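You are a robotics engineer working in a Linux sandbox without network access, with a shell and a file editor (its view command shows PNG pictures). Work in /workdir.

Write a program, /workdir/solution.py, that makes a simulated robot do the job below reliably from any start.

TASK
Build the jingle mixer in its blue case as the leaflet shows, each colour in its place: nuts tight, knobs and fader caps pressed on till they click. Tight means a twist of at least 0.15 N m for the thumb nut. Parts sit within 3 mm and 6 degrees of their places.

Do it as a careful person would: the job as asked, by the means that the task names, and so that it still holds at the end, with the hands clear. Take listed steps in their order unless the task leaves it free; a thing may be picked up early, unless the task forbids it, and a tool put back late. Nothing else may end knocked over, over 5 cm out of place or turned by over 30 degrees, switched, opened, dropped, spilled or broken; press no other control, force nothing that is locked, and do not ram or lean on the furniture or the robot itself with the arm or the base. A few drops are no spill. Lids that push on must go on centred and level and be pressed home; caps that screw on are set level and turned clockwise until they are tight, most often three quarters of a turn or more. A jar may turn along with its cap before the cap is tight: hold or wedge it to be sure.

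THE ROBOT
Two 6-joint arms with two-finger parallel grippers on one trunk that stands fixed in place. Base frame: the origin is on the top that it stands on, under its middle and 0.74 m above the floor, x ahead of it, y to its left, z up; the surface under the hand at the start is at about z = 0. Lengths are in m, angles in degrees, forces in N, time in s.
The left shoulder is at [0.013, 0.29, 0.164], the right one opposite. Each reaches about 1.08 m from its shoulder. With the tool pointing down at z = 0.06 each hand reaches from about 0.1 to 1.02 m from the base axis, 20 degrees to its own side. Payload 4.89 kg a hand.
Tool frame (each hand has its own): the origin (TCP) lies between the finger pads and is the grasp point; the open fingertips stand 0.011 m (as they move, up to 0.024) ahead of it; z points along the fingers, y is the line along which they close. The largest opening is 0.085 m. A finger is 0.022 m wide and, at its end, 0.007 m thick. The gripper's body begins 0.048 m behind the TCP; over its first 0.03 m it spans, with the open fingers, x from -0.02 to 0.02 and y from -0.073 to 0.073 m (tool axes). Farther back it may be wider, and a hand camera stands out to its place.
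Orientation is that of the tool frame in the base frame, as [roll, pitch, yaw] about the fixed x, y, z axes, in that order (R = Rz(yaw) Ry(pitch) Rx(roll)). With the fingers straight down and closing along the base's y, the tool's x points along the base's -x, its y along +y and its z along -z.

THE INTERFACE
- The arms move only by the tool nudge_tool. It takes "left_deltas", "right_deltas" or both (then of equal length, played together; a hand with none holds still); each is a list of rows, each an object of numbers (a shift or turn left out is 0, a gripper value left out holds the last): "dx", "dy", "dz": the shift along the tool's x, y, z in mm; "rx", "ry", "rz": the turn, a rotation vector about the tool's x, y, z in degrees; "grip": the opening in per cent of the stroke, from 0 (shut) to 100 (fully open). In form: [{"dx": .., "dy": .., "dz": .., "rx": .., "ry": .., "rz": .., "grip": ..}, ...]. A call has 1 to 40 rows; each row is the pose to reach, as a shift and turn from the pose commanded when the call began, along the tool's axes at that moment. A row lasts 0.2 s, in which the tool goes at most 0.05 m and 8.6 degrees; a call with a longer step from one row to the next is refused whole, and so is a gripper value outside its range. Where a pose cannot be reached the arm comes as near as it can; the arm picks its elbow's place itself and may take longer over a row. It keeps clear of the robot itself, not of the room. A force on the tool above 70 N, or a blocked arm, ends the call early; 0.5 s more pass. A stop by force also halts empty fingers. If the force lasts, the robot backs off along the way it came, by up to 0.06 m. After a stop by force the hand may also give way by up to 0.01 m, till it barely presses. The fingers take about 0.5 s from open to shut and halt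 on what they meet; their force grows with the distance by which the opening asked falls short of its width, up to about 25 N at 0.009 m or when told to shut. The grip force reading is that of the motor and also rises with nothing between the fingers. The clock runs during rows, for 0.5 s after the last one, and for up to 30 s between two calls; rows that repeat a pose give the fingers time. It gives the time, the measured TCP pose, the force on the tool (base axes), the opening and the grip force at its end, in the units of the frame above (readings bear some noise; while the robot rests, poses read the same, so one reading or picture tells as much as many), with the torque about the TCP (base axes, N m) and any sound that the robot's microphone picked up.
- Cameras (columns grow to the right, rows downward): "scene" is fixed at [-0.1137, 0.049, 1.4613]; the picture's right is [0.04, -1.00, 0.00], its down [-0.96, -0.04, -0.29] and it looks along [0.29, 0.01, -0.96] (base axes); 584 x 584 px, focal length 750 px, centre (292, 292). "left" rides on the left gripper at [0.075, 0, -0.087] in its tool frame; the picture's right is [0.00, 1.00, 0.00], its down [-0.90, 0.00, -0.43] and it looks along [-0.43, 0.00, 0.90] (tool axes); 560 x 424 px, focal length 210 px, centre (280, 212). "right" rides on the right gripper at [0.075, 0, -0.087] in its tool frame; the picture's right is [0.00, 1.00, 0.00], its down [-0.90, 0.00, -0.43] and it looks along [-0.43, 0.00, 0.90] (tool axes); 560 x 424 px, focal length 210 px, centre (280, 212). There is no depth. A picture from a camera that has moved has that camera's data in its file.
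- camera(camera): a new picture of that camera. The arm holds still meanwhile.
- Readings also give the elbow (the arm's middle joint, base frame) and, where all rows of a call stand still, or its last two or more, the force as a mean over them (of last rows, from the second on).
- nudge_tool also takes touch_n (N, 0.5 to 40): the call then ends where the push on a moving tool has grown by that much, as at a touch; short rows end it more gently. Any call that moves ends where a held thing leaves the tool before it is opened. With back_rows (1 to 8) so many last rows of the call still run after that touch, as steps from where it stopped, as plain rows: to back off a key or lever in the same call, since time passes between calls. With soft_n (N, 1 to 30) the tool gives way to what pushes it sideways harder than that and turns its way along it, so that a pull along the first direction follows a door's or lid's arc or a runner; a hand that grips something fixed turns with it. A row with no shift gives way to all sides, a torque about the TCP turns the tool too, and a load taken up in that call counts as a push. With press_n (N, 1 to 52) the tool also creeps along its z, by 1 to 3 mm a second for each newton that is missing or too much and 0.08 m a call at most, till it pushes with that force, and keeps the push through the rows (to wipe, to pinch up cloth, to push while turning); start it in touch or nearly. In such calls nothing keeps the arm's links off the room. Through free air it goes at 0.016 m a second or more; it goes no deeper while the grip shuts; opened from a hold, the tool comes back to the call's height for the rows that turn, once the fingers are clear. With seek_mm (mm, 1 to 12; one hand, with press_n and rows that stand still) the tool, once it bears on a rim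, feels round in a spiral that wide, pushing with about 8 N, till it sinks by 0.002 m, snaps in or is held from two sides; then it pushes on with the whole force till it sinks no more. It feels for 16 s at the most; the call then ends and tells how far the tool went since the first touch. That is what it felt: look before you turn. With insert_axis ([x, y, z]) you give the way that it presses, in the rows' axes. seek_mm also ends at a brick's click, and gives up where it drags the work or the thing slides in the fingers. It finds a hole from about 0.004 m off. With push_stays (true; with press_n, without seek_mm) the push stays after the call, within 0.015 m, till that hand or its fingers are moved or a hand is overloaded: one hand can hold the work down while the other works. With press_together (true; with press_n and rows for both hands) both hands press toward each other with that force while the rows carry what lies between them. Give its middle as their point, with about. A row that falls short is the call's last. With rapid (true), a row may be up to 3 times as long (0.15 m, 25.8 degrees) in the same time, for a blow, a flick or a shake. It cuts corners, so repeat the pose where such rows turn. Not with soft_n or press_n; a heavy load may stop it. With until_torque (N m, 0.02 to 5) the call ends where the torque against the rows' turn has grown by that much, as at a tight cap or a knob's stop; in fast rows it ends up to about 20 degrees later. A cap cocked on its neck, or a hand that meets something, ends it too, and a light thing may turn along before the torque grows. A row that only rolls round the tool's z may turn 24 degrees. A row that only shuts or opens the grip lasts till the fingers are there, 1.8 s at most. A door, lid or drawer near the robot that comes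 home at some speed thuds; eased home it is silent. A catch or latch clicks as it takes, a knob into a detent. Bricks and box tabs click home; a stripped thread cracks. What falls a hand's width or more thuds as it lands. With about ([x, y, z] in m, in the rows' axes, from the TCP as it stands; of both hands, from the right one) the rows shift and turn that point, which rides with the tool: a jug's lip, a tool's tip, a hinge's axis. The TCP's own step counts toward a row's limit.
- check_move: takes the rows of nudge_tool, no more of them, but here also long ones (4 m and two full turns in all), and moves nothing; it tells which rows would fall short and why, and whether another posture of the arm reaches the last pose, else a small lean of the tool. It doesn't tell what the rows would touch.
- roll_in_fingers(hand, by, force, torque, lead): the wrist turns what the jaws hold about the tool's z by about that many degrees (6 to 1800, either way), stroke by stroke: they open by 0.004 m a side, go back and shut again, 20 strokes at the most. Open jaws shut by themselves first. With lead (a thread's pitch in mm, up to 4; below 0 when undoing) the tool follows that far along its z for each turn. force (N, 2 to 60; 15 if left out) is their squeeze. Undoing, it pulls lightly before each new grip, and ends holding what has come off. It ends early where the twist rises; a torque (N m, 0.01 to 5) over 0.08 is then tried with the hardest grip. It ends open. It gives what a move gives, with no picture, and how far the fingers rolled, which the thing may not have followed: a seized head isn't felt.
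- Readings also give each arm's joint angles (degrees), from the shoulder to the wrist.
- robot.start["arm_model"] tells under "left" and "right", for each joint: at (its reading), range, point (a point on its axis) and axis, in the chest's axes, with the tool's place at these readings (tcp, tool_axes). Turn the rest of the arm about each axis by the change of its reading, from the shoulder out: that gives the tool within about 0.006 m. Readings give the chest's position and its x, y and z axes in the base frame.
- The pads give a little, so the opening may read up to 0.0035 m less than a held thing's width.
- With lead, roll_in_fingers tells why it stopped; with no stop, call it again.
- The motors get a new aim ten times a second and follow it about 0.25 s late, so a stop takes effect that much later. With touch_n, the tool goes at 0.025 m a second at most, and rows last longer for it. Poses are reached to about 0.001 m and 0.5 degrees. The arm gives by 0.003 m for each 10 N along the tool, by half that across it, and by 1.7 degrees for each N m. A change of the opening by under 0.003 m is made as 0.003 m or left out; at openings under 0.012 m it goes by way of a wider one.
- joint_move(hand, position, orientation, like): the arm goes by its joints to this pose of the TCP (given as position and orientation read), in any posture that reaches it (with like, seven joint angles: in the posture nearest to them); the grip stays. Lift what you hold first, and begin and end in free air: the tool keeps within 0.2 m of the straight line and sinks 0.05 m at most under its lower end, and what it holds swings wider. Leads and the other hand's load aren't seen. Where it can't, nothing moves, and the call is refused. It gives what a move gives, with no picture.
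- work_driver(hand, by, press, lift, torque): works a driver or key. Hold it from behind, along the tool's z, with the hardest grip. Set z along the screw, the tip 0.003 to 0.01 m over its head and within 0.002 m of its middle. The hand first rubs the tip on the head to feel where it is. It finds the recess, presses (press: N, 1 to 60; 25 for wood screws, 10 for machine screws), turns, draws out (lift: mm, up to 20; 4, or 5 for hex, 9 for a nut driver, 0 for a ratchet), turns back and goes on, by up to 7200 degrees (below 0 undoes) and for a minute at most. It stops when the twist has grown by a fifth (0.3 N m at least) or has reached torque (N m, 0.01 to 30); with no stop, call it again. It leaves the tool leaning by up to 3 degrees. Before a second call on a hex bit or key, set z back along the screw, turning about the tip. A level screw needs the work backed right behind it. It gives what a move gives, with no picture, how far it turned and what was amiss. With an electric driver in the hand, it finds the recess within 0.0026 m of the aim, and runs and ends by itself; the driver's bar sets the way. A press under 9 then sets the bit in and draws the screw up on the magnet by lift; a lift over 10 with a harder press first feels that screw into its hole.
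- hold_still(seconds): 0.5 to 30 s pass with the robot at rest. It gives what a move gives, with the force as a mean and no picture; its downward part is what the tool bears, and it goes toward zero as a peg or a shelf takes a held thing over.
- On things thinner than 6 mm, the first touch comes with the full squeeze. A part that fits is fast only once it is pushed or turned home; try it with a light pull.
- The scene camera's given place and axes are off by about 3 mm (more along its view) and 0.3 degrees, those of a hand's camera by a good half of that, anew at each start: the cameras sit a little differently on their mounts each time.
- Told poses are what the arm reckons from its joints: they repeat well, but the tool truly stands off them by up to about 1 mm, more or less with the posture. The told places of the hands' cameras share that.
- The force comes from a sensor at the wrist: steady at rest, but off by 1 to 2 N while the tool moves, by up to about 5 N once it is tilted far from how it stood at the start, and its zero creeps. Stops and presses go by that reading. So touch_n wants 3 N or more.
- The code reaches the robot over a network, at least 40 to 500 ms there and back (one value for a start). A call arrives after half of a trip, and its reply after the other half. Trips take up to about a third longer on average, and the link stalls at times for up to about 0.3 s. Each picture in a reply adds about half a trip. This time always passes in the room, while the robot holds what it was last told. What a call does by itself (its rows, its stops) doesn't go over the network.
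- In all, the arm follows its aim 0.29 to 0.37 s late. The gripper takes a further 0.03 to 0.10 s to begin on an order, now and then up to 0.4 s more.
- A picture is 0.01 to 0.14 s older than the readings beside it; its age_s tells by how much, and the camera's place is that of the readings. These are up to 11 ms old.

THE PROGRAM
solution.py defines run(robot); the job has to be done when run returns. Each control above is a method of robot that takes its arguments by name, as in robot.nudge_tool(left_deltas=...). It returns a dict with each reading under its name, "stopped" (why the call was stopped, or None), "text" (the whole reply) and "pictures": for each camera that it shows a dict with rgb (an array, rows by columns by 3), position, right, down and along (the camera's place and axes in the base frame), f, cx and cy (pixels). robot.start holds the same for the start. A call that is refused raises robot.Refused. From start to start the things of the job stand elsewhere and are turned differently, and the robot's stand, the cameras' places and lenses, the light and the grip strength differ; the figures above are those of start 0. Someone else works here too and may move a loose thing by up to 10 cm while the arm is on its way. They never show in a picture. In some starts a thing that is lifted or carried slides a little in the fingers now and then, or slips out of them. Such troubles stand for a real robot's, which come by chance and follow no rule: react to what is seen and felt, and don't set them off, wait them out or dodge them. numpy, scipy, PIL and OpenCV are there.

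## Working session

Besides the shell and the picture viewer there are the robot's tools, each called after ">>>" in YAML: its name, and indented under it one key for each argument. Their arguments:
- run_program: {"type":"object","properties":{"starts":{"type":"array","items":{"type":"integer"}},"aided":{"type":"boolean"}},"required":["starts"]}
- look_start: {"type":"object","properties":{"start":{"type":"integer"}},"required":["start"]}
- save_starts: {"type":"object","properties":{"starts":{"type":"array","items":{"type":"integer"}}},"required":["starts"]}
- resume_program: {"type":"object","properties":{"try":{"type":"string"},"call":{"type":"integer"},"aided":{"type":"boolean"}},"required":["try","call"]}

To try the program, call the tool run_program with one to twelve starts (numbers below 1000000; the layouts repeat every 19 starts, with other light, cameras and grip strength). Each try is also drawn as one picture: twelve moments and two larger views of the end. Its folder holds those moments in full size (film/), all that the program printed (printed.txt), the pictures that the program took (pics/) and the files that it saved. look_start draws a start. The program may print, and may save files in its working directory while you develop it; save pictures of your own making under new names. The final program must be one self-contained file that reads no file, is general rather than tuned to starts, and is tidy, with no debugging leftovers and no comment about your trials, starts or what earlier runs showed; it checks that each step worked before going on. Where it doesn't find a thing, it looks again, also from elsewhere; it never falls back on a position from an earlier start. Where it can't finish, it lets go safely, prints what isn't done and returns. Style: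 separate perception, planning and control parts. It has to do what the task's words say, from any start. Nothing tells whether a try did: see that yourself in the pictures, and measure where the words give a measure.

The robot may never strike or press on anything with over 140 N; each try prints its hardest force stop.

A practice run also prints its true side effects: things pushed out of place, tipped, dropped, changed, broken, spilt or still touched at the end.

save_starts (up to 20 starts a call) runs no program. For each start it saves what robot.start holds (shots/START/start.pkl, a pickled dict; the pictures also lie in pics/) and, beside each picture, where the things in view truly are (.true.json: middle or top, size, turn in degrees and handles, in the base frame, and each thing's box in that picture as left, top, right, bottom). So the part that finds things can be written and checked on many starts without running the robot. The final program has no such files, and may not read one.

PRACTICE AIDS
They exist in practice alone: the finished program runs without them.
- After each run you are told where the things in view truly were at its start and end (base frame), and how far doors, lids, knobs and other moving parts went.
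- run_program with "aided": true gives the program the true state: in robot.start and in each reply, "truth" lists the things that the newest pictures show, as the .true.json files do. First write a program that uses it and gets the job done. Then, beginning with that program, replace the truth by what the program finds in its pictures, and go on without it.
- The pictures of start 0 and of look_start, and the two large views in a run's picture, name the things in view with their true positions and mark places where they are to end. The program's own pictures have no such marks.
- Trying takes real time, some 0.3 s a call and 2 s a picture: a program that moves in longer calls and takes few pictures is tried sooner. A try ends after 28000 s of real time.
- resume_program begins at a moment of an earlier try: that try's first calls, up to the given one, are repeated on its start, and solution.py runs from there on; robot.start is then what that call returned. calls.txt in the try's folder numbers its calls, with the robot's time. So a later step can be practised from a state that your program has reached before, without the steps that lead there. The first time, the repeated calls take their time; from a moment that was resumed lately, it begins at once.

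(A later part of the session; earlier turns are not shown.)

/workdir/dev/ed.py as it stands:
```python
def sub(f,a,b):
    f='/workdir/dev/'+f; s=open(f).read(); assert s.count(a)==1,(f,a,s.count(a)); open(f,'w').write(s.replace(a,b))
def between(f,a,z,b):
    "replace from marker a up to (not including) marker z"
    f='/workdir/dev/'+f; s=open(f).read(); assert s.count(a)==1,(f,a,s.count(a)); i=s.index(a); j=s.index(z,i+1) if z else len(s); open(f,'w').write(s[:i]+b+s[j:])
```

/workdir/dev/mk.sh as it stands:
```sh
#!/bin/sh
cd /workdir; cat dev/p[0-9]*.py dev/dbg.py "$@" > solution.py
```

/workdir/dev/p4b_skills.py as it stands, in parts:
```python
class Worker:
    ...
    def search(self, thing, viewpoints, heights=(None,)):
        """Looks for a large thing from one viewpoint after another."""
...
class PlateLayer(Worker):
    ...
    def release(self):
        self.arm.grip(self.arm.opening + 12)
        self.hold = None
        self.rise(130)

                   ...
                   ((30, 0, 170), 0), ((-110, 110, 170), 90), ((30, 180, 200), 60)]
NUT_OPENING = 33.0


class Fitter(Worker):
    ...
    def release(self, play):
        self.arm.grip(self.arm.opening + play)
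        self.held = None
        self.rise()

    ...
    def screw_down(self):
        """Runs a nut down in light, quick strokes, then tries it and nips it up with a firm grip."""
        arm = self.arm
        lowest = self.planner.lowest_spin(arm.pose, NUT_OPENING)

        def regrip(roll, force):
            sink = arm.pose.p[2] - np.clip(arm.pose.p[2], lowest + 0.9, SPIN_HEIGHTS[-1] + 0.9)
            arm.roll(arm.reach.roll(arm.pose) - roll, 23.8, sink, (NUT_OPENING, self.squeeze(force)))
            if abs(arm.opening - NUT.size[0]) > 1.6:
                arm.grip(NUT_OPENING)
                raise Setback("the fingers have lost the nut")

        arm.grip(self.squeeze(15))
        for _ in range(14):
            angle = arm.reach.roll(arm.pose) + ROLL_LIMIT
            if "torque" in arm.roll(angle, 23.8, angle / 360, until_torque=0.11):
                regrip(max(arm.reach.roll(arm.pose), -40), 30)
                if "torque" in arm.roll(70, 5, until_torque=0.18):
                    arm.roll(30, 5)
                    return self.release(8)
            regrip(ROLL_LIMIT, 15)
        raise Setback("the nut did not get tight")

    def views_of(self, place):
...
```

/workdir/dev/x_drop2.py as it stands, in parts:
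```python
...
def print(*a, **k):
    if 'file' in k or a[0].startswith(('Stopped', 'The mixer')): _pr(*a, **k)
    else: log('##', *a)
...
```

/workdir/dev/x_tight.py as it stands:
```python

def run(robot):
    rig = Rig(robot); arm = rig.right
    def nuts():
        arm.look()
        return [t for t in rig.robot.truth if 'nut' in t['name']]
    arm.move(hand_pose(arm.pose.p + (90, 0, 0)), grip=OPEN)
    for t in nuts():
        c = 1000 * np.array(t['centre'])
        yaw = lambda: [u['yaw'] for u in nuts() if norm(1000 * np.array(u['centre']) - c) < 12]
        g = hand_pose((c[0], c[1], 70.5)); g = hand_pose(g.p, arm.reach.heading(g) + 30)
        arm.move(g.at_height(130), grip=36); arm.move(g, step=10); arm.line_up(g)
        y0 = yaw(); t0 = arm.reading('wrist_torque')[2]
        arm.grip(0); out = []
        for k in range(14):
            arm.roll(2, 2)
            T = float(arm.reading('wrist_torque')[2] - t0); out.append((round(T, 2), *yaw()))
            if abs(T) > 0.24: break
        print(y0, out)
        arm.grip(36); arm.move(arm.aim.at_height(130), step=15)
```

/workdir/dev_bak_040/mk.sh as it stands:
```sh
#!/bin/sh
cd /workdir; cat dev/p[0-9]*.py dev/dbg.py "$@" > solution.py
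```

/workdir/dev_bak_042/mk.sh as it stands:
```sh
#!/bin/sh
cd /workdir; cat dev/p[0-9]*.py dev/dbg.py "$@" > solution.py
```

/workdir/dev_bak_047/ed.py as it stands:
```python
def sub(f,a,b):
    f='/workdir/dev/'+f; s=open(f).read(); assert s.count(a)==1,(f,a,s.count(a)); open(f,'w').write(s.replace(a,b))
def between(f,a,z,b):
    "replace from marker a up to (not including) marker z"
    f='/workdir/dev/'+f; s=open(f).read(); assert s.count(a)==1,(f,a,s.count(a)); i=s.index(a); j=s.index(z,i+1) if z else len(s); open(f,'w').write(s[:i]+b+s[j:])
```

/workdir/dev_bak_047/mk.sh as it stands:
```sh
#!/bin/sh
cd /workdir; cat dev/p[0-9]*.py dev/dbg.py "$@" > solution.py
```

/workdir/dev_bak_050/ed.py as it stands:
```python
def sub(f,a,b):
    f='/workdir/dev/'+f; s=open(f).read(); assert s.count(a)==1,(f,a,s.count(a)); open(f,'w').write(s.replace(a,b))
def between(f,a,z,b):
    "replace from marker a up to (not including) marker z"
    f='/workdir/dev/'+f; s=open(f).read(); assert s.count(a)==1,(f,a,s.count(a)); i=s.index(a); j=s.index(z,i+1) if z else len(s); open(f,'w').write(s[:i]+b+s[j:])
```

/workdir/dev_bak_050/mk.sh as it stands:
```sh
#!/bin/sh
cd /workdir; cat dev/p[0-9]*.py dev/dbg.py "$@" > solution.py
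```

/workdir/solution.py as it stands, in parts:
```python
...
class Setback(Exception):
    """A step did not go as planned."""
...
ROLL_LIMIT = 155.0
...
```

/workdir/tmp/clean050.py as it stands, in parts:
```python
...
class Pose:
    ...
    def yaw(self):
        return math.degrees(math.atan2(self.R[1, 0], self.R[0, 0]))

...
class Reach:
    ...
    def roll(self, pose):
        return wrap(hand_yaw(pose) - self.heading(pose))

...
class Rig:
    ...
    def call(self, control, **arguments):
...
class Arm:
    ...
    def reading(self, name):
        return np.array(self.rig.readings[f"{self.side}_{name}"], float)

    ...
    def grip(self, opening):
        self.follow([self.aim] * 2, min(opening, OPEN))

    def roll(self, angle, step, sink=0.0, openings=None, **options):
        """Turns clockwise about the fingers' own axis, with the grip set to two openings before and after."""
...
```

>>> resume_program:
  try: "050_start189"
  call: 662
  aided: true

```text
start 189: the program ran to its end; ended at 1429 s after 274 calls; force stops 0; side effects: none; picture: runs/054_start189/film.png
truly, at the start (base frame, m): circuit board middle [0.271, 0.382, 0.032], turned -91.0 degrees; front panel middle [0.553, 0.383, 0.027], turned -106.0 degrees; green jingle pad middle [0.373, -0.26, 0.015], turned -167.0 degrees; orange jingle pad middle [0.385, -0.144, 0.015], turned -90.0 degrees; purple jingle pad middle [0.385, -0.336, 0.015], turned -90.0 degrees; white jingle pad middle [0.403, -0.082, 0.011], turned -9.0 degrees; thumb nut middle [0.303, -0.121, 0.011], turned 14.0 degrees; thumb nut middle [0.387, -0.189, 0.011], turned 163.0 degrees; thumb nut middle [0.325, -0.272, 0.011], turned -90.0 degrees; thumb nut middle [0.325, -0.336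, 0.011], turned -90.0 degrees; red knob middle [0.458, -0.273, 0.01], turned 137.0 degrees; red knob middle [0.274, -0.304, 0.014], turned 157.0 degrees; blue knob middle [0.268, -0.24, 0.014], turned -90.0 degrees; yellow knob middle [0.316, -0.221, 0.014], turned 105.0 degrees; yellow knob middle [0.268, -0.34, 0.014], turned -90.0 degrees; red fader cap middle [0.214, -0.299, 0.012], turned -106.0 degrees
truly, at the end (base frame, m): circuit board middle [0.269, 0.057, 0.036], turned -91.0 degrees; front panel middle [0.268, 0.057, 0.047], turned -91.0 degrees; green jingle pad middle [0.264, 0.018, 0.034], turned 89.0 degrees; orange jingle pad middle [0.264, -0.025, 0.034], turned 89.0 degrees; purple jingle pad middle [0.222, 0.018, 0.034], turned -91.0 degrees; white jingle pad middle [0.221, -0.024, 0.034], turned 178.0 degrees; thumb nut middle [0.333, -0.06, 0.044], turned 2.0 degrees; thumb nut middle [0.203, 0.176, 0.044], turned -138.0 degrees; thumb nut middle [0.337, 0.174, 0.044], turned -79.0 degrees; thumb nut middle [0.199, -0.058, 0.044], turned -90.0 degrees; red knob middle [0.28, 0.137, 0.048], turned -150.0 degrees; red knob middle [0.32, 0.136, 0.048], turned -159.0 degrees; blue knob middle [0.279, 0.099, 0.048], turned -63.0 degrees; blue knob middle [0.319, 0.098, 0.048], turned -55.0 degrees; yellow knob middle [0.319, 0.06, 0.048], turned 134.0 degrees; yellow knob middle [0.279, 0.061, 0.048], turned -67.0 degrees
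undo -0.15@0 -0.09@0 -0.06@0 -0.15@0 -0.23@1 -0.19@4 -0.15@7 -0.12@10 -0.07@13 -0.05@16 -0.06@19 -0.03@22 -0.03@25 -0.02@28
redo 0.03@26 0.05@24 0.05@22 0.06@20 0.06@18 0.07@16 0.08@14 0.1@12 0.11@10 0.17@8 0.15@6 0.23@5 0.19@3 0.28@2 0.2@0 0.31@-1 0.27@-2
undo -0.28@3 -0.23@6 -0.18@9 -0.14@12 -0.11@15 -0.07@18 -0.06@21 -0.05@24 -0.02@27
redo 0.05@26 0.06@25 0.07@23 0.06@21 0.07@20 0.1@18 0.1@16 0.12@15 0.14@13 0.13@11 0.2@10 0.19@9 0.24@7 0.27@6 0.27@5 0.31@3 0.28@2 0.34@0 0.36@-1 0.33@-2
undo -0.14@0 -0.24@0 -0.3@1 -0.28@4 -0.19@7 -0.21@10 -0.15@13 -0.09@16 -0.09@19 -0.06@22 -0.06@25 -0.04@28
redo 0.04@26 0.04@24 0.05@23 0.07@21 0.08@19 0.09@17 0.1@15 0.14@14 0.14@12 0.15@11 0.23@9 0.21@8 0.24@7 0.29@5 0.32@4 0.34@3 0.35@1 0.31@0 0.35@-1 0.32@-1 0.28@-1 0.26@-2
undo -0.3@2 -0.25@5 -0.15@8 -0.15@11 -0.14@14 -0.09@17 -0.04@20 -0.07@24 -0.04@27
redo 0.03@25 0.03@23 0.06@21 0.06@19 0.08@17 0.1@16 0.14@14 0.11@13 0.13@11 0.22@10 0.12@8 0.21@7 0.24@6 0.3@4 0.31@3 0.26@2 0.28@1 0.38@-1
```

```bash
cd /workdir && cp tmp/clean050.py solution.py && echo restored
```

```text
restored
```

```bash
cd /workdir && sh dev/mk.sh dev/x_tight2.py
```

```text
(no output)
```

>>> resume_program:
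  try: "046_start164"
  call: 1044
  aided: true

```text
start 164: the program ran to its end; ended at 1862 s after 298 calls; force stops 0; side effects: none; picture: runs/055_start164/film.png
truly, at the start (base frame, m): circuit board middle [0.275, 0.38, 0.032], turned -88.0 degrees; front panel middle [0.47, 0.385, 0.029], turned -88.0 degrees; green jingle pad middle [0.37, -0.274, 0.015], turned -99.0 degrees; orange jingle pad middle [0.385, -0.144, 0.015], turned -90.0 degrees; purple jingle pad middle [0.385, -0.336, 0.015], turned -90.0 degrees; white jingle pad middle [0.462, -0.267, 0.011], turned 122.0 degrees; thumb nut middle [0.319, -0.156, 0.011], turned 90.0 degrees; thumb nut middle [0.316, -0.199, 0.011], turned -138.0 degrees; thumb nut middle [0.325, -0.272, 0.011], turned -90.0 degrees; thumb nut middle [0.325, -0.336, 0.011], turned -90.0 degrees; red knob middle [0.461, -0.317, 0.01], turned 153.0 degrees; red knob middle [0.372, -0.216, 0.014], turned 150.0 degrees; blue knob middle [0.268, -0.24, 0.014], turned -90.0 degrees; blue knob middle [0.229, -0.122, 0.014], turned -34.0 degrees; yellow knob middle [0.268, -0.19, 0.014], turned -90.0 degrees; yellow knob middle [0.268, -0.34, 0.014], turned -90.0 degrees
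truly, at the end (base frame, m): circuit board middle [0.268, 0.056, 0.036], turned -89.0 degrees; front panel middle [0.268, 0.054, 0.047], turned -90.0 degrees; green jingle pad middle [0.264, 0.015, 0.034], turned -179.0 degrees; orange jingle pad middle [0.265, -0.027, 0.034], turned -179.0 degrees; purple jingle pad middle [0.223, 0.015, 0.034], turned -89.0 degrees; white jingle pad middle [0.223, -0.027, 0.034], turned 1.0 degrees; thumb nut middle [0.336, -0.061, 0.044], turned -158.0 degrees; thumb nut middle [0.334, 0.173, 0.044], turned -159.0 degrees; thumb nut middle [0.202, -0.062, 0.044], turned -168.0 degrees; red knob middle [0.277, 0.136, 0.048], turned -130.0 degrees; red knob middle [0.317, 0.136, 0.048], turned -164.0 degrees; blue knob middle [0.317, 0.098, 0.048], turned -64.0 degrees; blue knob middle [0.277, 0.098, 0.048], turned -67.0 degrees; yellow knob middle [0.278, 0.06, 0.048], turned 157.0 degrees; yellow knob middle [0.318, 0.06, 0.048], turned -64.0 degrees; red fader cap middle [0.215, 0.135, 0.046], turned 90.0 degrees
undo -0.17@0 -0.16@0 -0.1@0 -0.06@0 -0.01@0 -0.1@0 -0.16@1 -0.2@3 -0.18@6 -0.13@9 -0.11@12 -0.09@15 -0.06@18 -0.05@21 -0.04@24 -0.05@27
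redo 0.02@25 0.04@23 0.05@21 0.03@19 0.06@17 0.06@15 0.1@14 0.07@12 0.1@11 0.09@9 0.15@8 0.19@6 0.19@5 0.21@4 0.23@2 0.27@1 0.22@0 0.29@-2
undo -0.12@0 -0.2@0 -0.12@3 -0.12@6 -0.08@9 -0.05@12 -0.06@15 -0.06@18 -0.04@21 -0.03@24 -0.01@27
redo 0.03@26 0.03@24 0.02@22 0.03@20 0.04@18 0.06@16 0.07@14 0.09@12 0.06@11 0.09@9 0.11@7 0.13@5 0.15@4 0.13@3 0.15@1 0.2@0 0.19@-2
undo -0.1@0 -0.09@0 -0.06@0 -0.08@0 -0.14@0 -0.21@1 -0.16@4 -0.13@7 -0.08@10 -0.07@13 -0.07@16 -0.06@19 -0.06@22 -0.04@25 -0.03@28
redo 0.01@27 0.01@24 0.02@22 0.04@21 0.04@19 0.06@17 0.05@15 0.08@13 0.12@11 0.09@10 0.1@9 0.14@7 0.15@6 0.21@4 0.17@3 0.2@1 0.26@0 0.27@-1 0.3@-2
undo -0.05@0 -0.05@0 -0.07@0 -0.13@1 -0.18@1 -0.15@4 -0.13@7 -0.1@10 -0.08@13 -0.07@16 -0.06@19 -0.05@22 -0.02@25 -0.04@28
redo 0.02@27 0.02@25 0.03@23 0.05@21 0.04@19 0.05@18 0.07@16 0.06@14 0.08@13 0.09@11 0.15@9 0.09@8 0.17@6 0.2@5 0.18@4 0.24@2 0.22@1 0.27@0 0.25@-1 0.21@-1 0.2@-1 0.2@-1 0.16@-2
```

```bash
cd /workdir && cp tmp/clean050.py solution.py && cmp solution.py runs/051_start204/solution.py && python -c "import solution" && echo restored
```

```text
restored
```

```bash
cd /workdir && python - <<'EOF'
s=open('dev/x_tight.py').read()
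a=s.index("        for k in range(14):"); b=s.index("        arm.grip(36)")
s=s[:a]+"""        for k in range(3):
            arm.roll(30, 3); out.append((round(float(arm.reading('wrist_torque')[2]), 2), *yaw()))
        print(y0, 'zero', t0, 'force', arm.reading('finger_force'), out)
        r = rig.call('roll_in_fingers', hand='right', by=30, force=60, torque=0.9); arm.aim = arm.pose
        print('   ', [l for l in r['text'].split('\\n') if not l.startswith(_STD)], yaw())
"""+s[b:]
open('dev/x_tight3.py','w').write(s)
EOF
sh dev/mk.sh dev/x_tight3.py; grep -h -i -E "crack|strip" runs/*/log.txt runs/*/printed.txt | cut -c1-250 | head -5
```

```text
(no output)
```

>>> resume_program:
  try: "050_start189"
  call: 662
  aided: true

```text
start 189: the program ran to its end; ended at 1328 s after 64 calls; force stops 0; side effects: none; picture: runs/056_start189/film.png
truly, at the start (base frame, m): circuit board middle [0.271, 0.382, 0.032], turned -91.0 degrees; front panel middle [0.553, 0.383, 0.027], turned -106.0 degrees; green jingle pad middle [0.373, -0.26, 0.015], turned -167.0 degrees; orange jingle pad middle [0.385, -0.144, 0.015], turned -90.0 degrees; purple jingle pad middle [0.385, -0.336, 0.015], turned -90.0 degrees; white jingle pad middle [0.403, -0.082, 0.011], turned -9.0 degrees; thumb nut middle [0.303, -0.121, 0.011], turned 14.0 degrees; thumb nut middle [0.387, -0.189, 0.011], turned 163.0 degrees; thumb nut middle [0.325, -0.272, 0.011], turned -90.0 degrees; thumb nut middle [0.325, -0.336, 0.011], turned -90.0 degrees; red knob middle [0.458, -0.273, 0.01], turned 137.0 degrees; red knob middle [0.274, -0.304, 0.014], turned 157.0 degrees; blue knob middle [0.268, -0.24, 0.014], turned -90.0 degrees; yellow knob middle [0.316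, -0.221, 0.014], turned 105.0 degrees; yellow knob middle [0.268, -0.34, 0.014], turned -90.0 degrees; red fader cap middle [0.214, -0.299, 0.012], turned -106.0 degrees
truly, at the end (base frame, m): circuit board middle [0.268, 0.057, 0.036], turned -91.0 degrees; front panel middle [0.267, 0.057, 0.047], turned -91.0 degrees; green jingle pad middle [0.263, 0.018, 0.034], turned 89.0 degrees; orange jingle pad middle [0.263, -0.025, 0.034], turned 89.0 degrees; purple jingle pad middle [0.221, 0.018, 0.034], turned -91.0 degrees; white jingle pad middle [0.221, -0.024, 0.034], turned 178.0 degrees; thumb nut middle [0.333, -0.06, 0.044], turned -5.0 degrees; thumb nut middle [0.202, 0.176, 0.044], turned -139.0 degrees; thumb nut middle [0.336, 0.174, 0.044], turned -80.0 degrees; thumb nut middle [0.199, -0.058, 0.044], turned -92.0 degrees; red knob middle [0.279, 0.137, 0.048], turned -150.0 degrees; red knob middle [0.319, 0.136, 0.048], turned -159.0 degrees; blue knob middle [0.279, 0.099, 0.048], turned -62.0 degrees; blue knob middle [0.319, 0.098, 0.048], turned -55.0 degrees; yellow knob middle [0.318, 0.06, 0.048], turned 134.0 degrees; yellow knob middle [0.278, 0.061, 0.048], turned -66.0 degrees
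[4.0] zero 0.0 force 30.9 [(0.31, -2.0), (0.34, -3.0), (0.38, -4.0)]
    ['fingers rolled: 30.0', 'strokes: 1'] [-5.0]
[-136.0] zero -0.01 force 30.6 [(0.12, -138.0), (0.13, -139.0), (0.14, -139.0)]
    ['fingers rolled: 30.0', 'strokes: 1'] [-139.0]
[-77.0] zero -0.01 force 30.9 [(0.32, -78.0), (0.3, -79.0), (0.29, -79.0)]
    ['fingers rolled: 30.0', 'strokes: 1'] [-80.0]
[-89.0] zero 0.0 force 30.7 [(0.03, -91.0), (0.09, -91.0), (0.04, -92.0)]
    ['fingers rolled: 30.0', 'strokes: 1'] [-92.0]
```

```bash
cd /workdir && cp tmp/clean050.py solution.py && echo restored
```

```text
restored
```

```bash
cd /workdir/dev && cat > e_.py <<'EOF'
from ed import *
sub('p4b_skills.py','''                if "torque" in arm.roll(70, 5, until_torque=0.18):
                    arm.roll(30, 5)
                    return self.release(8)
            regrip(ROLL_LIMIT, 15)
        raise Setback("the nut did not get tight")
''','''                if "torque" in arm.roll(70, 5, until_torque=0.18) and self.nip_up():
                    return self.release(8)
            regrip(ROLL_LIMIT, 15)
        raise Setback("the nut did not get tight")

    def nip_up(self):
        """Turns a nut on in small steps with the hardest grip, and reads the twist. Tells whether it is tight."""
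        self.arm.grip(0)
        twist = 0.0
        for _ in range(16):
            self.arm.roll(2.5, 2.5)
            twist = max(twist, self.arm.reading("wrist_torque")[2])
            if twist >= WANTED_TWIST:
                break
        return twist >= LEAST_TWIST
''')
sub('p4b_skills.py','"""Runs a nut down in light, quick strokes, then tries it and nips it up with a firm grip."""','"""Runs a nut down in light, quick strokes, then tries it with a firm grip and nips it up."""')
sub('p4b_skills.py','NUT_OPENING = 33.0\n','NUT_OPENING = 33.0\nLEAST_TWIST, WANTED_TWIST = 0.18, 0.28  # N m\n')
EOF
python e_.py && cd .. && cat dev/p[0-9]*.py > solution.py && python -c "import solution" && awk 'length>120' solution.py | wc -l && python - <<'EOF'
import glob,re
Z=[];S=[]
for f in sorted(glob.glob('runs/0[34]*/log.txt')):
    L=open(f).read().split('\n')
    for i,a in enumerate(L[:-3]):
        if "'until_torque': 0.18" in a and 'stop' in a:
            m=re.search(r' T \[([^]]*)\]',L[i+3])
            if m: Z.append(float(m[1].split(',')[2]))
print('free-hand twist zero',len(Z),min(Z),max(Z))
EOF
```

```text
0
free-hand twist zero 286 -0.05 0.04
```

>>> run_program:
  starts: [205,206,207,208,209,210,211,212,213,214,215,216]
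  aided: false

```text
start 205: the program ran to its end; ended at 1029 s after 586 calls; force stops 0; side effects: none; picture: runs/057_start205/film.png
truly, at the start (base frame, m): circuit board middle [0.258, 0.451, 0.032], turned -93.0 degrees; front panel middle [0.509, 0.428, 0.029], turned -177.0 degrees; green jingle pad middle [0.414, -0.272, 0.011], turned -9.0 degrees; orange jingle pad middle [0.22, -0.216, 0.015], turned 24.0 degrees; purple jingle pad middle [0.335, -0.286, 0.015], turned -90.0 degrees; white jingle pad middle [0.345, -0.127, 0.015], turned 86.0 degrees; thumb nut middle [0.275, -0.094, 0.011], turned -90.0 degrees; thumb nut middle [0.375, -0.041, 0.007], turned -123.0 degrees; thumb nut middle [0.275, -0.222, 0.011], turned -90.0 degrees; thumb nut middle [0.275, -0.286, 0.011], turned -90.0 degrees; red knob middle [0.23, -0.069, 0.014], turned 156.0 degrees; red knob middle [0.405, -0.224, 0.01], turned -75.0 degrees; blue knob middle [0.327, -0.205, 0.014], turned -180.0 degrees; blue knob middle [-0.032, -0.094, 0.01], turned 0.0 degrees; yellow knob middle [0.218, -0.14, 0.014], turned -90.0 degrees; yellow knob middle [0.218, -0.29, 0.014], turned -90.0 degrees
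truly, at the end (base frame, m): circuit board middle [0.218, 0.109, 0.036], turned -91.0 degrees; front panel middle [0.219, 0.108, 0.047], turned -91.0 degrees; green jingle pad middle [0.213, 0.069, 0.034], turned 179.0 degrees; orange jingle pad middle [0.213, 0.027, 0.034], turned -91.0 degrees; purple jingle pad middle [0.171, 0.07, 0.034], turned 179.0 degrees; white jingle pad middle [0.171, 0.027, 0.034], turned -1.0 degrees; thumb nut middle [0.153, 0.226, 0.044], turned -72.0 degrees; thumb nut middle [0.284, -0.009, 0.044], turned 155.0 degrees; thumb nut middle [0.15, -0.007, 0.044], turned -83.0 degrees; thumb nut middle [0.287, 0.225, 0.044], turned -68.0 degrees; red knob middle [0.268, 0.189, 0.048], turned -176.0 degrees; red knob middle [0.228, 0.189, 0.048], turned -18.0 degrees; blue knob middle [0.268, 0.151, 0.048], turned -153.0 degrees; blue knob middle [0.228, 0.151, 0.048], turned 28.0 degrees; yellow knob middle [0.268, 0.113, 0.048], turned -62.0 degrees; yellow knob middle [0.228, 0.113, 0.048], turned -62.0 degrees
Setback: the fingers met something beside the pad.
The mixer is built.

start 206: the program ran to its end; ended at 960 s after 564 calls; force stops 0; side effects: none; picture: runs/057_start206/film.png
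truly, at the start (base frame, m): circuit board middle [0.265, 0.375, 0.032], turned -90.0 degrees; front panel middle [0.519, 0.364, 0.029], turned 128.0 degrees; green jingle pad middle [0.4, -0.258, 0.015], turned -151.0 degrees; orange jingle pad middle [0.38, -0.129, 0.015], turned -99.0 degrees; purple jingle pad middle [0.385, -0.336, 0.015], turned -90.0 degrees; white jingle pad middle [0.386, -0.19, 0.015], turned 82.0 degrees; thumb nut middle [0.323, -0.186, 0.011], turned 147.0 degrees; thumb nut middle [0.283, -0.137, 0.011], turned 11.0 degrees; thumb nut middle [0.338, -0.244, 0.011], turned 67.0 degrees; thumb nut middle [0.325, -0.336, 0.011], turned -90.0 degrees; red knob middle [0.458, -0.279, 0.01], turned 164.0 degrees; red knob middle [0.268, -0.29, 0.014], turned -90.0 degrees; blue knob middle [0.268, -0.24, 0.014], turned -90.0 degrees; blue knob middle [0.082, -0.166, 0.01], turned -72.0 degrees; yellow knob middle [0.274, -0.181, 0.014], turned -143.0 degrees; yellow knob middle [0.268, -0.34, 0.014], turned -90.0 degrees
truly, at the end (base frame, m): circuit board middle [0.268, 0.062, 0.036], turned -90.0 degrees; front panel middle [0.269, 0.061, 0.047], turned -91.0 degrees; green jingle pad middle [0.263, 0.023, 0.034], turned 90.0 degrees; orange jingle pad middle [0.263, -0.02, 0.034], turned 89.0 degrees; purple jingle pad middle [0.221, 0.023, 0.034], turned 89.0 degrees; white jingle pad middle [0.221, -0.019, 0.034], turned -91.0 degrees; thumb nut middle [0.334, -0.056, 0.044], turned 142.0 degrees; thumb nut middle [0.202, 0.179, 0.044], turned 17.0 degrees; thumb nut middle [0.336, 0.178, 0.044], turned 71.0 degrees; thumb nut middle [0.2, -0.055, 0.044], turned -79.0 degrees; red knob middle [0.279, 0.142, 0.048], turned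 -121.0 degrees; red knob middle [0.319, 0.142, 0.048], turned -62.0 degrees; blue knob middle [0.318, 0.104, 0.048], turned -65.0 degrees; blue knob middle [0.278, 0.104, 0.048], turned -42.0 degrees; yellow knob middle [0.318, 0.066, 0.048], turned -113.0 degrees; yellow knob middle [0.278, 0.066, 0.048], turned -61.0 degrees
Setback: the left arm was stopped: stopped in row 19 (left hand): the held thing left the tool; the commanded pose is now the measured one.
The mixer is built.

start 207: the program ran to its end; ended at 1109 s after 572 calls; force stops 0; side effects: none; picture: runs/057_start207/film.png
truly, at the start (base frame, m): circuit board middle [0.321, 0.399, 0.032], turned -92.0 degrees; front panel middle [0.589, 0.382, 0.029], turned -113.0 degrees; green jingle pad middle [0.428, -0.288, 0.015], turned 174.0 degrees; orange jingle pad middle [0.435, -0.144, 0.015], turned -90.0 degrees; purple jingle pad middle [0.435, -0.336, 0.015], turned -90.0 degrees; white jingle pad middle [0.435, -0.208, 0.015], turned -90.0 degrees; thumb nut middle [0.379, -0.183, 0.011], turned 140.0 degrees; thumb nut middle [0.515, -0.315, 0.007], turned -116.0 degrees; thumb nut middle [0.366, -0.256, 0.011], turned -64.0 degrees; thumb nut middle [0.375, -0.336, 0.011], turned -90.0 degrees; red knob middle [0.318, -0.14, 0.014], turned -90.0 degrees; red knob middle [0.318, -0.29, 0.014], turned -90.0 degrees; blue knob middle [0.318, -0.24, 0.014], turned -90.0 degrees; blue knob middle [0.266, -0.188, 0.014], turned 119.0 degrees; yellow knob middle [0.318, -0.19, 0.014], turned -90.0 degrees; yellow knob middle [0.318, -0.34, 0.014], turned -90.0 degrees
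truly, at the end (base frame, m): circuit board middle [0.32, 0.061, 0.036], turned -90.0 degrees; front panel middle [0.32, 0.06, 0.047], turned -90.0 degrees; green jingle pad middle [0.316, 0.021, 0.034], turned 0.0 degrees; orange jingle pad middle [0.317, -0.021, 0.034], turned 180.0 degrees; purple jingle pad middle [0.274, 0.021, 0.034], turned 90.0 degrees; white jingle pad middle [0.274, -0.02, 0.034], turned 179.0 degrees; thumb nut middle [0.253, 0.178, 0.044], turned -154.0 degrees; thumb nut middle [0.252, -0.056, 0.044], turned -125.0 degrees; thumb nut middle [0.386, -0.056, 0.044], turned -84.0 degrees; thumb nut middle [0.387, 0.178, 0.044], turned -129.0 degrees; red knob middle [0.371, 0.141, 0.048], turned -30.0 degrees; red knob middle [0.331, 0.141, 0.048], turned -63.0 degrees; blue knob middle [0.33, 0.103, 0.048], turned -63.0 degrees; blue knob middle [0.37, 0.103, 0.048], turned 151.0 degrees; yellow knob middle [0.37, 0.065, 0.048], turned -63.0 degrees; yellow knob middle [0.33, 0.065, 0.048], turned -45.0 degrees
Setback: the fingers missed the pad.
The mixer is built.

start 208: the program ran to its end; ended at 1223 s after 608 calls; force stops 0; side effects: none; picture: runs/057_start208/film.png
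truly, at the start (base frame, m): circuit board middle [0.271, 0.382, 0.032], turned -91.0 degrees; front panel middle [0.553, 0.383, 0.027], turned -106.0 degrees; green jingle pad middle [0.373, -0.26, 0.015], turned -167.0 degrees; orange jingle pad middle [0.385, -0.144, 0.015], turned -90.0 degrees; purple jingle pad middle [0.385, -0.336, 0.015], turned -90.0 degrees; white jingle pad middle [0.403, -0.082, 0.011], turned -9.0 degrees; thumb nut middle [0.303, -0.121, 0.011], turned 14.0 degrees; thumb nut middle [0.387, -0.189, 0.011], turned 163.0 degrees; thumb nut middle [0.325, -0.272, 0.011], turned -90.0 degrees; thumb nut middle [0.325, -0.336, 0.011], turned -90.0 degrees; red knob middle [0.458, -0.273, 0.01], turned 137.0 degrees; red knob middle [0.274, -0.304, 0.014], turned 157.0 degrees; blue knob middle [0.268, -0.24, 0.014], turned -90.0 degrees; blue knob middle [0.124, -0.096, 0.01], turned -83.0 degrees; yellow knob middle [0.316, -0.221, 0.014], turned 105.0 degrees; yellow knob middle [0.268, -0.34, 0.014], turned -90.0 degrees
truly, at the end (base frame, m): circuit board middle [0.269, 0.059, 0.036], turned -90.0 degrees; front panel middle [0.27, 0.058, 0.047], turned -90.0 degrees; green jingle pad middle [0.265, 0.019, 0.034], turned 90.0 degrees; orange jingle pad middle [0.266, -0.023, 0.034], turned -90.0 degrees; purple jingle pad middle [0.223, 0.019, 0.034], turned -90.0 degrees; white jingle pad middle [0.223, -0.023, 0.034], turned 180.0 degrees; thumb nut middle [0.202, -0.058, 0.044], turned 7.0 degrees; thumb nut middle [0.336, -0.058, 0.044], turned 157.0 degrees; thumb nut middle [0.337, 0.176, 0.044], turned -85.0 degrees; thumb nut middle [0.203, 0.176, 0.044], turned -10.0 degrees; red knob middle [0.279, 0.139, 0.048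], turned -157.0 degrees; red knob middle [0.319, 0.139, 0.048], turned -153.0 degrees; blue knob middle [0.279, 0.101, 0.048], turned -64.0 degrees; blue knob middle [0.319, 0.101, 0.048], turned -64.0 degrees; yellow knob middle [0.319, 0.063, 0.048], turned 135.0 degrees; yellow knob middle [0.279, 0.063, 0.048], turned -64.0 degrees
The mixer is built.

start 209: the program ran to its end; ended at 1020 s after 548 calls; force stops 0; side effects: none; picture: runs/057_start209/film.png
truly, at the start (base frame, m): circuit board middle [0.265, 0.425, 0.032], turned -90.0 degrees; front panel middle [0.522, 0.444, 0.029], turned 133.0 degrees; green jingle pad middle [0.371, -0.208, 0.015], turned -90.0 degrees; orange jingle pad middle [0.371, -0.08, 0.015], turned -90.0 degrees; purple jingle pad middle [0.371, -0.272, 0.015], turned -90.0 degrees; white jingle pad middle [0.371, -0.144, 0.015], turned -90.0 degrees; thumb nut middle [0.311, -0.08, 0.011], turned -90.0 degrees; thumb nut middle [0.311, -0.144, 0.011], turned -90.0 degrees; thumb nut middle [0.434, -0.179, 0.007], turned -92.0 degrees; thumb nut middle [0.311, -0.272, 0.011], turned -90.0 degrees; red knob middle [0.265, -0.101, 0.014], turned -126.0 degrees; red knob middle [0.454, -0.237, 0.01], turned -6.0 degrees; blue knob middle [0.275, -0.192, 0.014], turned 16.0 degrees; blue knob middle [0.111, -0.119, 0.01], turned 51.0 degrees; yellow knob middle [0.268, -0.235, 0.014], turned -116.0 degrees; yellow knob middle [0.254, -0.276, 0.014], turned -90.0 degrees
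truly, at the end (base frame, m): circuit board middle [0.269, 0.107, 0.036], turned -90.0 degrees; front panel middle [0.269, 0.107, 0.047], turned -90.0 degrees; green jingle pad middle [0.265, 0.068, 0.034], turned 180.0 degrees; orange jingle pad middle [0.265, 0.026, 0.034], turned 180.0 degrees; purple jingle pad middle [0.224, 0.068, 0.034], turned -90.0 degrees; white jingle pad middle [0.223, 0.026, 0.034], turned 180.0 degrees; thumb nut middle [0.203, 0.225, 0.044], turned -69.0 degrees; thumb nut middle [0.336, -0.009, 0.044], turned -94.0 degrees; thumb nut middle [0.202, -0.009, 0.044], turned -70.0 degrees; thumb nut middle [0.337, 0.225, 0.044], turned -69.0 degrees; red knob middle [0.319, 0.187, 0.048], turned -83.0 degrees; red knob middle [0.279, 0.187, 0.048], turned 69.0 degrees; blue knob middle [0.319, 0.149, 0.048], turned 29.0 degrees; blue knob middle [0.279, 0.149, 0.048], turned 79.0 degrees; yellow knob middle [0.319, 0.111, 0.048], turned -103.0 degrees; yellow knob middle [0.279, 0.111, 0.048], turned -62.0 degrees
The mixer is built.

start 210: the program ran to its end; ended at 1030 s after 579 calls; force stops 0; side effects: none; picture: runs/057_start210/film.png
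truly, at the start (base frame, m): circuit board middle [0.334, 0.431, 0.032], turned -86.0 degrees; front panel middle [0.593, 0.41, 0.027], turned -4.0 degrees; green jingle pad middle [0.435, -0.222, 0.015], turned -90.0 degrees; orange jingle pad middle [0.439, -0.033, 0.011], turned 0.0 degrees; purple jingle pad middle [0.435, -0.286, 0.015], turned -90.0 degrees; white jingle pad middle [0.435, -0.158, 0.015], turned -90.0 degrees; thumb nut middle [0.375, -0.094, 0.011], turned -90.0 degrees; thumb nut middle [0.335, -0.071, 0.011], turned -16.0 degrees; thumb nut middle [0.373, -0.203, 0.011], turned 170.0 degrees; thumb nut middle [0.375, -0.286, 0.011], turned -90.0 degrees; red knob middle [0.486, -0.106, 0.01], turned 69.0 degrees; red knob middle [0.336, -0.218, 0.014], turned 89.0 degrees; blue knob middle [0.508, -0.258, 0.01], turned -171.0 degrees; blue knob middle [0.248, -0.127, 0.014], turned 29.0 degrees; yellow knob middle [0.318, -0.14, 0.014], turned -90.0 degrees; yellow knob middle [0.318, -0.29, 0.014], turned -90.0 degrees
truly, at the end (base frame, m): circuit board middle [0.32, 0.111, 0.036], turned -90.0 degrees; front panel middle [0.321, 0.111, 0.047], turned -90.0 degrees; green jingle pad middle [0.316, 0.071, 0.034], turned 180.0 degrees; orange jingle pad middle [0.316, 0.029, 0.034], turned 180.0 degrees; purple jingle pad middle [0.274, 0.071, 0.034], turned -90.0 degrees; white jingle pad middle [0.274, 0.029, 0.034], turned 180.0 degrees; thumb nut middle [0.254, 0.227, 0.044], turned -27.0 degrees; thumb nut middle [0.388, 0.226, 0.044], turned -12.0 degrees; thumb nut middle [0.386, -0.008, 0.044], turned 162.0 degrees; thumb nut middle [0.252, -0.007, 0.044], turned -85.0 degrees; red knob middle [0.331, 0.191, 0.048],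 turned 146.0 degrees; red knob middle [0.371, 0.19, 0.048], turned 132.0 degrees; blue knob middle [0.33, 0.153, 0.048], turned -144.0 degrees; blue knob middle [0.37, 0.152, 0.048], turned 69.0 degrees; yellow knob middle [0.37, 0.114, 0.048], turned -61.0 degrees; yellow knob middle [0.33, 0.115, 0.048], turned -45.0 degrees
The mixer is built.

start 211: the program ran to its end; ended at 1111 s after 550 calls; force stops 0; side effects: none; picture: runs/057_start211/film.png
truly, at the start (base frame, m): circuit board middle [0.315, 0.425, 0.032], turned -90.0 degrees; front panel middle [0.562, 0.428, 0.029], turned -7.0 degrees; green jingle pad middle [0.376, -0.229, 0.015], turned 50.0 degrees; orange jingle pad middle [0.45, -0.108, 0.015], turned -20.0 degrees; purple jingle pad middle [0.435, -0.286, 0.015], turned -90.0 degrees; white jingle pad middle [0.32, -0.24, 0.015], turned -93.0 degrees; thumb nut middle [0.375, -0.094, 0.011], turned -90.0 degrees; thumb nut middle [0.36, -0.162, 0.011], turned -94.0 degrees; thumb nut middle [0.463, -0.041, 0.007], turned 134.0 degrees; thumb nut middle [0.375, -0.286, 0.011], turned -90.0 degrees; red knob middle [0.318, -0.09, 0.014], turned -90.0 degrees; red knob middle [0.429, -0.223, 0.014], turned -73.0 degrees; blue knob middle [0.318, -0.19, 0.014], turned -90.0 degrees; yellow knob middle [0.492, -0.265, 0.01], turned -71.0 degrees; yellow knob middle [0.318, -0.29, 0.014], turned -90.0 degrees; blue fader cap middle [0.269, -0.074, 0.012], turned 174.0 degrees
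truly, at the end (base frame, m): circuit board middle [0.32, 0.111, 0.036], turned -90.0 degrees; front panel middle [0.32, 0.11, 0.047], turned -90.0 degrees; green jingle pad middle [0.317, 0.071, 0.034], turned -90.0 degrees; orange jingle pad middle [0.317, 0.029, 0.034], turned -90.0 degrees; purple jingle pad middle [0.274, 0.071, 0.034], turned -90.0 degrees; white jingle pad middle [0.274, 0.029, 0.034], turned -180.0 degrees; thumb nut middle [0.253, 0.227, 0.044], turned -8.0 degrees; thumb nut middle [0.387, -0.007, 0.044], turned -101.0 degrees; thumb nut middle [0.253, -0.007, 0.044], turned -130.0 degrees; thumb nut middle [0.387, 0.227, 0.044], turned -69.0 degrees; red knob middle [0.37, 0.191, 0.048], turned -30.0 degrees; red knob middle [0.33, 0.191, 0.048], turned 3.0 degrees; blue knob middle [0.33, 0.153, 0.048], turned -62.0 degrees; blue knob middle [0.37, 0.153, 0.048], turned 11.0 degrees; yellow knob middle [0.33, 0.115, 0.048], turned -27.0 degrees; yellow knob middle [0.37, 0.115, 0.048], turned -44.0 degrees
The mixer is built.

start 212: the program ran to its end; ended at 1114 s after 551 calls; force stops 0; side effects: none; picture: runs/057_start212/film.png
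truly, at the start (base frame, m): circuit board middle [0.326, 0.386, 0.032], turned -91.0 degrees; front panel middle [0.521, 0.383, 0.029], turned -91.0 degrees; green jingle pad middle [0.435, -0.272, 0.015], turned -90.0 degrees; orange jingle pad middle [0.435, -0.144, 0.015], turned -90.0 degrees; purple jingle pad middle [0.435, -0.336, 0.015], turned -90.0 degrees; white jingle pad middle [0.506, -0.27, 0.011], turned -141.0 degrees; thumb nut middle [0.375, -0.144, 0.011], turned -90.0 degrees; thumb nut middle [0.428, -0.197, 0.011], turned -124.0 degrees; thumb nut middle [0.375, -0.272, 0.011], turned -90.0 degrees; thumb nut middle [0.375, -0.336, 0.011], turned -90.0 degrees; red knob middle [0.318, -0.14, 0.014], turned -90.0 degrees; red knob middle [0.32, -0.226, 0.014], turned -26.0 degrees; blue knob middle [0.373, -0.206, 0.014], turned -24.0 degrees; blue knob middle [0.2, -0.068, 0.01], turned -62.0 degrees; yellow knob middle [0.318, -0.19, 0.014], turned -90.0 degrees; yellow knob middle [0.318, -0.34, 0.014], turned -90.0 degrees
truly, at the end (base frame, m): circuit board middle [0.32, 0.059, 0.036], turned -90.0 degrees; front panel middle [0.32, 0.059, 0.047], turned -90.0 degrees; green jingle pad middle [0.316, 0.019, 0.034], turned 180.0 degrees; orange jingle pad middle [0.316, -0.023, 0.034], turned 180.0 degrees; purple jingle pad middle [0.274, 0.019, 0.034], turned 90.0 degrees; white jingle pad middle [0.274, -0.023, 0.034], turned 90.0 degrees; thumb nut middle [0.253, 0.177, 0.044], turned -10.0 degrees; thumb nut middle [0.386, -0.058, 0.044], turned -143.0 degrees; thumb nut middle [0.387, 0.176, 0.044], turned -85.0 degrees; thumb nut middle [0.252, -0.057, 0.044], turned -137.0 degrees; red knob middle [0.371, 0.139, 0.048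], turned -30.0 degrees; red knob middle [0.331, 0.139, 0.048], turned 49.0 degrees; blue knob middle [0.331, 0.101, 0.048], turned 6.0 degrees; blue knob middle [0.371, 0.101, 0.048], turned -28.0 degrees; yellow knob middle [0.37, 0.063, 0.048], turned -112.0 degrees; yellow knob middle [0.33, 0.063, 0.048], turned -45.0 degrees
Setback: the right arm was stopped: stopped in row 9 (right hand): the held thing left the tool; the commanded pose is now the measured one.
The mixer is built.

start 213: the program ran to its end; ended at 1057 s after 550 calls; force stops 0; side effects: none; picture: runs/057_start213/film.png
truly, at the start (base frame, m): circuit board middle [0.265, 0.375, 0.032], turned -90.0 degrees; front panel middle [0.497, 0.391, 0.029], turned 62.0 degrees; green jingle pad middle [0.385, -0.272, 0.015], turned -90.0 degrees; orange jingle pad middle [0.378, -0.13, 0.015], turned 76.0 degrees; purple jingle pad middle [0.385, -0.336, 0.015], turned -90.0 degrees; white jingle pad middle [0.385, -0.208, 0.015], turned -90.0 degrees; thumb nut middle [0.312, -0.132, 0.011], turned -95.0 degrees; thumb nut middle [0.325, -0.208, 0.011], turned -90.0 degrees; thumb nut middle [0.465, -0.259, 0.007], turned -137.0 degrees; thumb nut middle [0.325, -0.336, 0.011], turned -90.0 degrees; red knob middle [0.268, -0.14, 0.014], turned -90.0 degrees; red knob middle [0.335, -0.283, 0.014], turned -62.0 degrees; blue knob middle [0.28, -0.273, 0.014], turned -144.0 degrees; yellow knob middle [0.268, -0.19, 0.014], turned -90.0 degrees; yellow knob middle [0.268, -0.34, 0.014], turned -90.0 degrees; red fader cap middle [0.211, -0.261, 0.012], turned -15.0 degrees
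truly, at the end (base frame, m): circuit board middle [0.267, 0.06, 0.036], turned -90.0 degrees; front panel middle [0.267, 0.059, 0.047], turned -90.0 degrees; green jingle pad middle [0.263, 0.02, 0.034], turned 180.0 degrees; orange jingle pad middle [0.263, -0.022, 0.034], turned -90.0 degrees; purple jingle pad middle [0.221, 0.02, 0.034], turned -90.0 degrees; white jingle pad middle [0.221, -0.022, 0.034], turned -180.0 degrees; thumb nut middle [0.335, -0.058, 0.044], turned 175.0 degrees; thumb nut middle [0.201, 0.176, 0.044], turned -24.0 degrees; thumb nut middle [0.335, 0.176, 0.044], turned -132.0 degrees; thumb nut middle [0.201, -0.058, 0.044], turned -81.0 degrees; red knob middle [0.317, 0.139, 0.048], turned -30.0 degrees; red knob middle [0.277, 0.14, 0.048], turned 16.0 degrees; blue knob middle [0.277, 0.102, 0.048], turned -114.0 degrees; blue knob middle [0.317, 0.101, 0.048], turned 22.0 degrees; yellow knob middle [0.317, 0.063, 0.048], turned -63.0 degrees; yellow knob middle [0.277, 0.064, 0.048], turned -61.0 degrees
The mixer is built.

start 214: the program ran to its end; ended at 1082 s after 557 calls; force stops 0; side effects: none; picture: runs/057_start214/film.png
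truly, at the start (base frame, m): circuit board middle [0.265, 0.425, 0.032], turned -90.0 degrees; front panel middle [0.46, 0.425, 0.029], turned -90.0 degrees; green jingle pad middle [0.385, -0.222, 0.015], turned -90.0 degrees; orange jingle pad middle [0.394, -0.099, 0.015], turned 14.0 degrees; purple jingle pad middle [0.385, -0.286, 0.015], turned -90.0 degrees; white jingle pad middle [0.385, -0.158, 0.015], turned -90.0 degrees; thumb nut middle [0.325, -0.094, 0.011], turned -90.0 degrees; thumb nut middle [0.459, -0.233, 0.007], turned -114.0 degrees; thumb nut middle [0.342, -0.205, 0.011], turned 92.0 degrees; thumb nut middle [0.325, -0.286, 0.011], turned -90.0 degrees; red knob middle [0.268, -0.09, 0.014], turned -90.0 degrees; red knob middle [0.286, -0.214, 0.014], turned -17.0 degrees; blue knob middle [0.331, -0.142, 0.014], turned 90.0 degrees; blue knob middle [0.125, -0.126, 0.01], turned -78.0 degrees; yellow knob middle [0.268, -0.14, 0.014], turned -90.0 degrees; yellow knob middle [0.268, -0.29, 0.014], turned -90.0 degrees
truly, at the end (base frame, m): circuit board middle [0.268, 0.11, 0.036], turned -90.0 degrees; front panel middle [0.269, 0.109, 0.047], turned -89.0 degrees; green jingle pad middle [0.264, 0.07, 0.034], turned -180.0 degrees; orange jingle pad middle [0.264, 0.028, 0.034], turned -90.0 degrees; purple jingle pad middle [0.222, 0.07, 0.034], turned 91.0 degrees; white jingle pad middle [0.222, 0.028, 0.034], turned 1.0 degrees; thumb nut middle [0.201, 0.226, 0.044], turned -71.0 degrees; thumb nut middle [0.203, -0.008, 0.044], turned -106.0 degrees; thumb nut middle [0.337, -0.007, 0.044], turned 86.0 degrees; thumb nut middle [0.335, 0.227, 0.044], turned -70.0 degrees; red knob middle [0.318, 0.19, 0.048], turned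 -30.0 degrees; red knob middle [0.278, 0.19, 0.048], turned 59.0 degrees; blue knob middle [0.318, 0.152, 0.048], turned 120.0 degrees; blue knob middle [0.278, 0.152, 0.048], turned -48.0 degrees; yellow knob middle [0.318, 0.114, 0.048], turned -60.0 degrees; yellow knob middle [0.278, 0.114, 0.048], turned -60.0 degrees
The mixer is built.

start 215: the program ran to its end; ended at 1042 s after 573 calls; force stops 0; side effects: none; picture: runs/057_start215/film.png
truly, at the start (base frame, m): circuit board middle [0.219, 0.383, 0.032], turned -90.0 degrees; front panel middle [0.414, 0.385, 0.029], turned -90.0 degrees; green jingle pad middle [0.35, -0.26, 0.015], turned 148.0 degrees; orange jingle pad middle [0.335, -0.144, 0.015], turned -90.0 degrees; purple jingle pad middle [0.335, -0.336, 0.015], turned -90.0 degrees; white jingle pad middle [0.335, -0.208, 0.015], turned -90.0 degrees; thumb nut middle [0.285, -0.166, 0.011], turned -91.0 degrees; thumb nut middle [0.275, -0.208, 0.011], turned -90.0 degrees; thumb nut middle [0.275, -0.272, 0.011], turned -90.0 degrees; thumb nut middle [0.275, -0.336, 0.011], turned -90.0 degrees; red knob middle [0.218, -0.14, 0.014], turned -90.0 degrees; red knob middle [0.218, -0.29, 0.014], turned -90.0 degrees; blue knob middle [0.387, -0.154, 0.01], turned -137.0 degrees; blue knob middle [-0.025, -0.167, 0.01], turned 130.0 degrees; yellow knob middle [0.411, -0.307, 0.01], turned 100.0 degrees; yellow knob middle [0.218, -0.34, 0.014], turned -90.0 degrees
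truly, at the end (base frame, m): circuit board middle [0.22, 0.059, 0.036], turned -90.0 degrees; front panel middle [0.221, 0.058, 0.047], turned -90.0 degrees; green jingle pad middle [0.216, 0.019, 0.034], turned 0.0 degrees; orange jingle pad middle [0.216, -0.023, 0.034], turned -180.0 degrees; purple jingle pad middle [0.174, 0.019, 0.034], turned 90.0 degrees; white jingle pad middle [0.174, -0.023, 0.034], turned -180.0 degrees; thumb nut middle [0.153, 0.176, 0.044], turned -38.0 degrees; thumb nut middle [0.287, -0.058, 0.044], turned -111.0 degrees; thumb nut middle [0.287, 0.176, 0.044], turned -86.0 degrees; thumb nut middle [0.153, -0.058, 0.044], turned -98.0 degrees; red knob middle [0.27, 0.139, 0.048], turned -30.0 degrees; red knob middle [0.23, 0.139, 0.048], turned -17.0 degrees; blue knob middle [0.23, 0.101, 0.048], turned -47.0 degrees; blue knob middle [0.27, 0.101, 0.048], turned 159.0 degrees; yellow knob middle [0.23, 0.063, 0.048], turned 128.0 degrees; yellow knob middle [0.27, 0.063, 0.048], turned -62.0 degrees
The mixer is built.

start 216: the program ran to its end; ended at 971 s after 587 calls; force stops 0; side effects: none; picture: runs/057_start216/film.png
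truly, at the start (base frame, m): circuit board middle [0.227, 0.473, 0.032], turned -94.0 degrees; front panel middle [0.473, 0.428, 0.028], turned -8.0 degrees; green jingle pad middle [0.411, -0.204, 0.011], turned 97.0 degrees; orange jingle pad middle [0.335, -0.094, 0.015], turned -90.0 degrees; purple jingle pad middle [0.335, -0.286, 0.015], turned -90.0 degrees; white jingle pad middle [0.335, -0.158, 0.015], turned -90.0 degrees; thumb nut middle [0.354, -0.232, 0.011], turned 162.0 degrees; thumb nut middle [0.35, -0.04, 0.007], turned 40.0 degrees; thumb nut middle [0.275, -0.222, 0.011], turned -90.0 degrees; thumb nut middle [0.275, -0.286, 0.011], turned -90.0 degrees; red knob middle [0.268, -0.096, 0.014], turned -67.0 degrees; red knob middle [0.278, -0.159, 0.014], turned 75.0 degrees; blue knob middle [0.217, -0.228, 0.014], turned -179.0 degrees; blue knob middle [0.138, -0.105, 0.014], turned -161.0 degrees; yellow knob middle [0.312, -0.216, 0.014], turned 168.0 degrees; yellow knob middle [0.218, -0.29, 0.014], turned -90.0 degrees
truly, at the end (base frame, m): circuit board middle [0.219, 0.109, 0.036], turned -90.0 degrees; front panel middle [0.221, 0.11, 0.047], turned -90.0 degrees; green jingle pad middle [0.216, 0.069, 0.034], turned 0.0 degrees; orange jingle pad middle [0.216, 0.027, 0.034], turned 180.0 degrees; purple jingle pad middle [0.173, 0.069, 0.034], turned -90.0 degrees; white jingle pad middle [0.173, 0.027, 0.034], turned 180.0 degrees; thumb nut middle [0.153, -0.008, 0.044], turned -176.0 degrees; thumb nut middle [0.153, 0.226, 0.044], turned 33.0 degrees; thumb nut middle [0.287, -0.008, 0.044], turned -94.0 degrees; thumb nut middle [0.287, 0.226, 0.044], turned -67.0 degrees; red knob middle [0.27, 0.189, 0.048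], turned -12.0 degrees; red knob middle [0.23, 0.189, 0.048], turned 158.0 degrees; blue knob middle [0.229, 0.151, 0.048], turned -111.0 degrees; blue knob middle [0.269, 0.151, 0.048], turned -99.0 degrees; yellow knob middle [0.269, 0.113, 0.048], turned -157.0 degrees; yellow knob middle [0.229, 0.113, 0.048], turned -64.0 degrees
The mixer is built.
```

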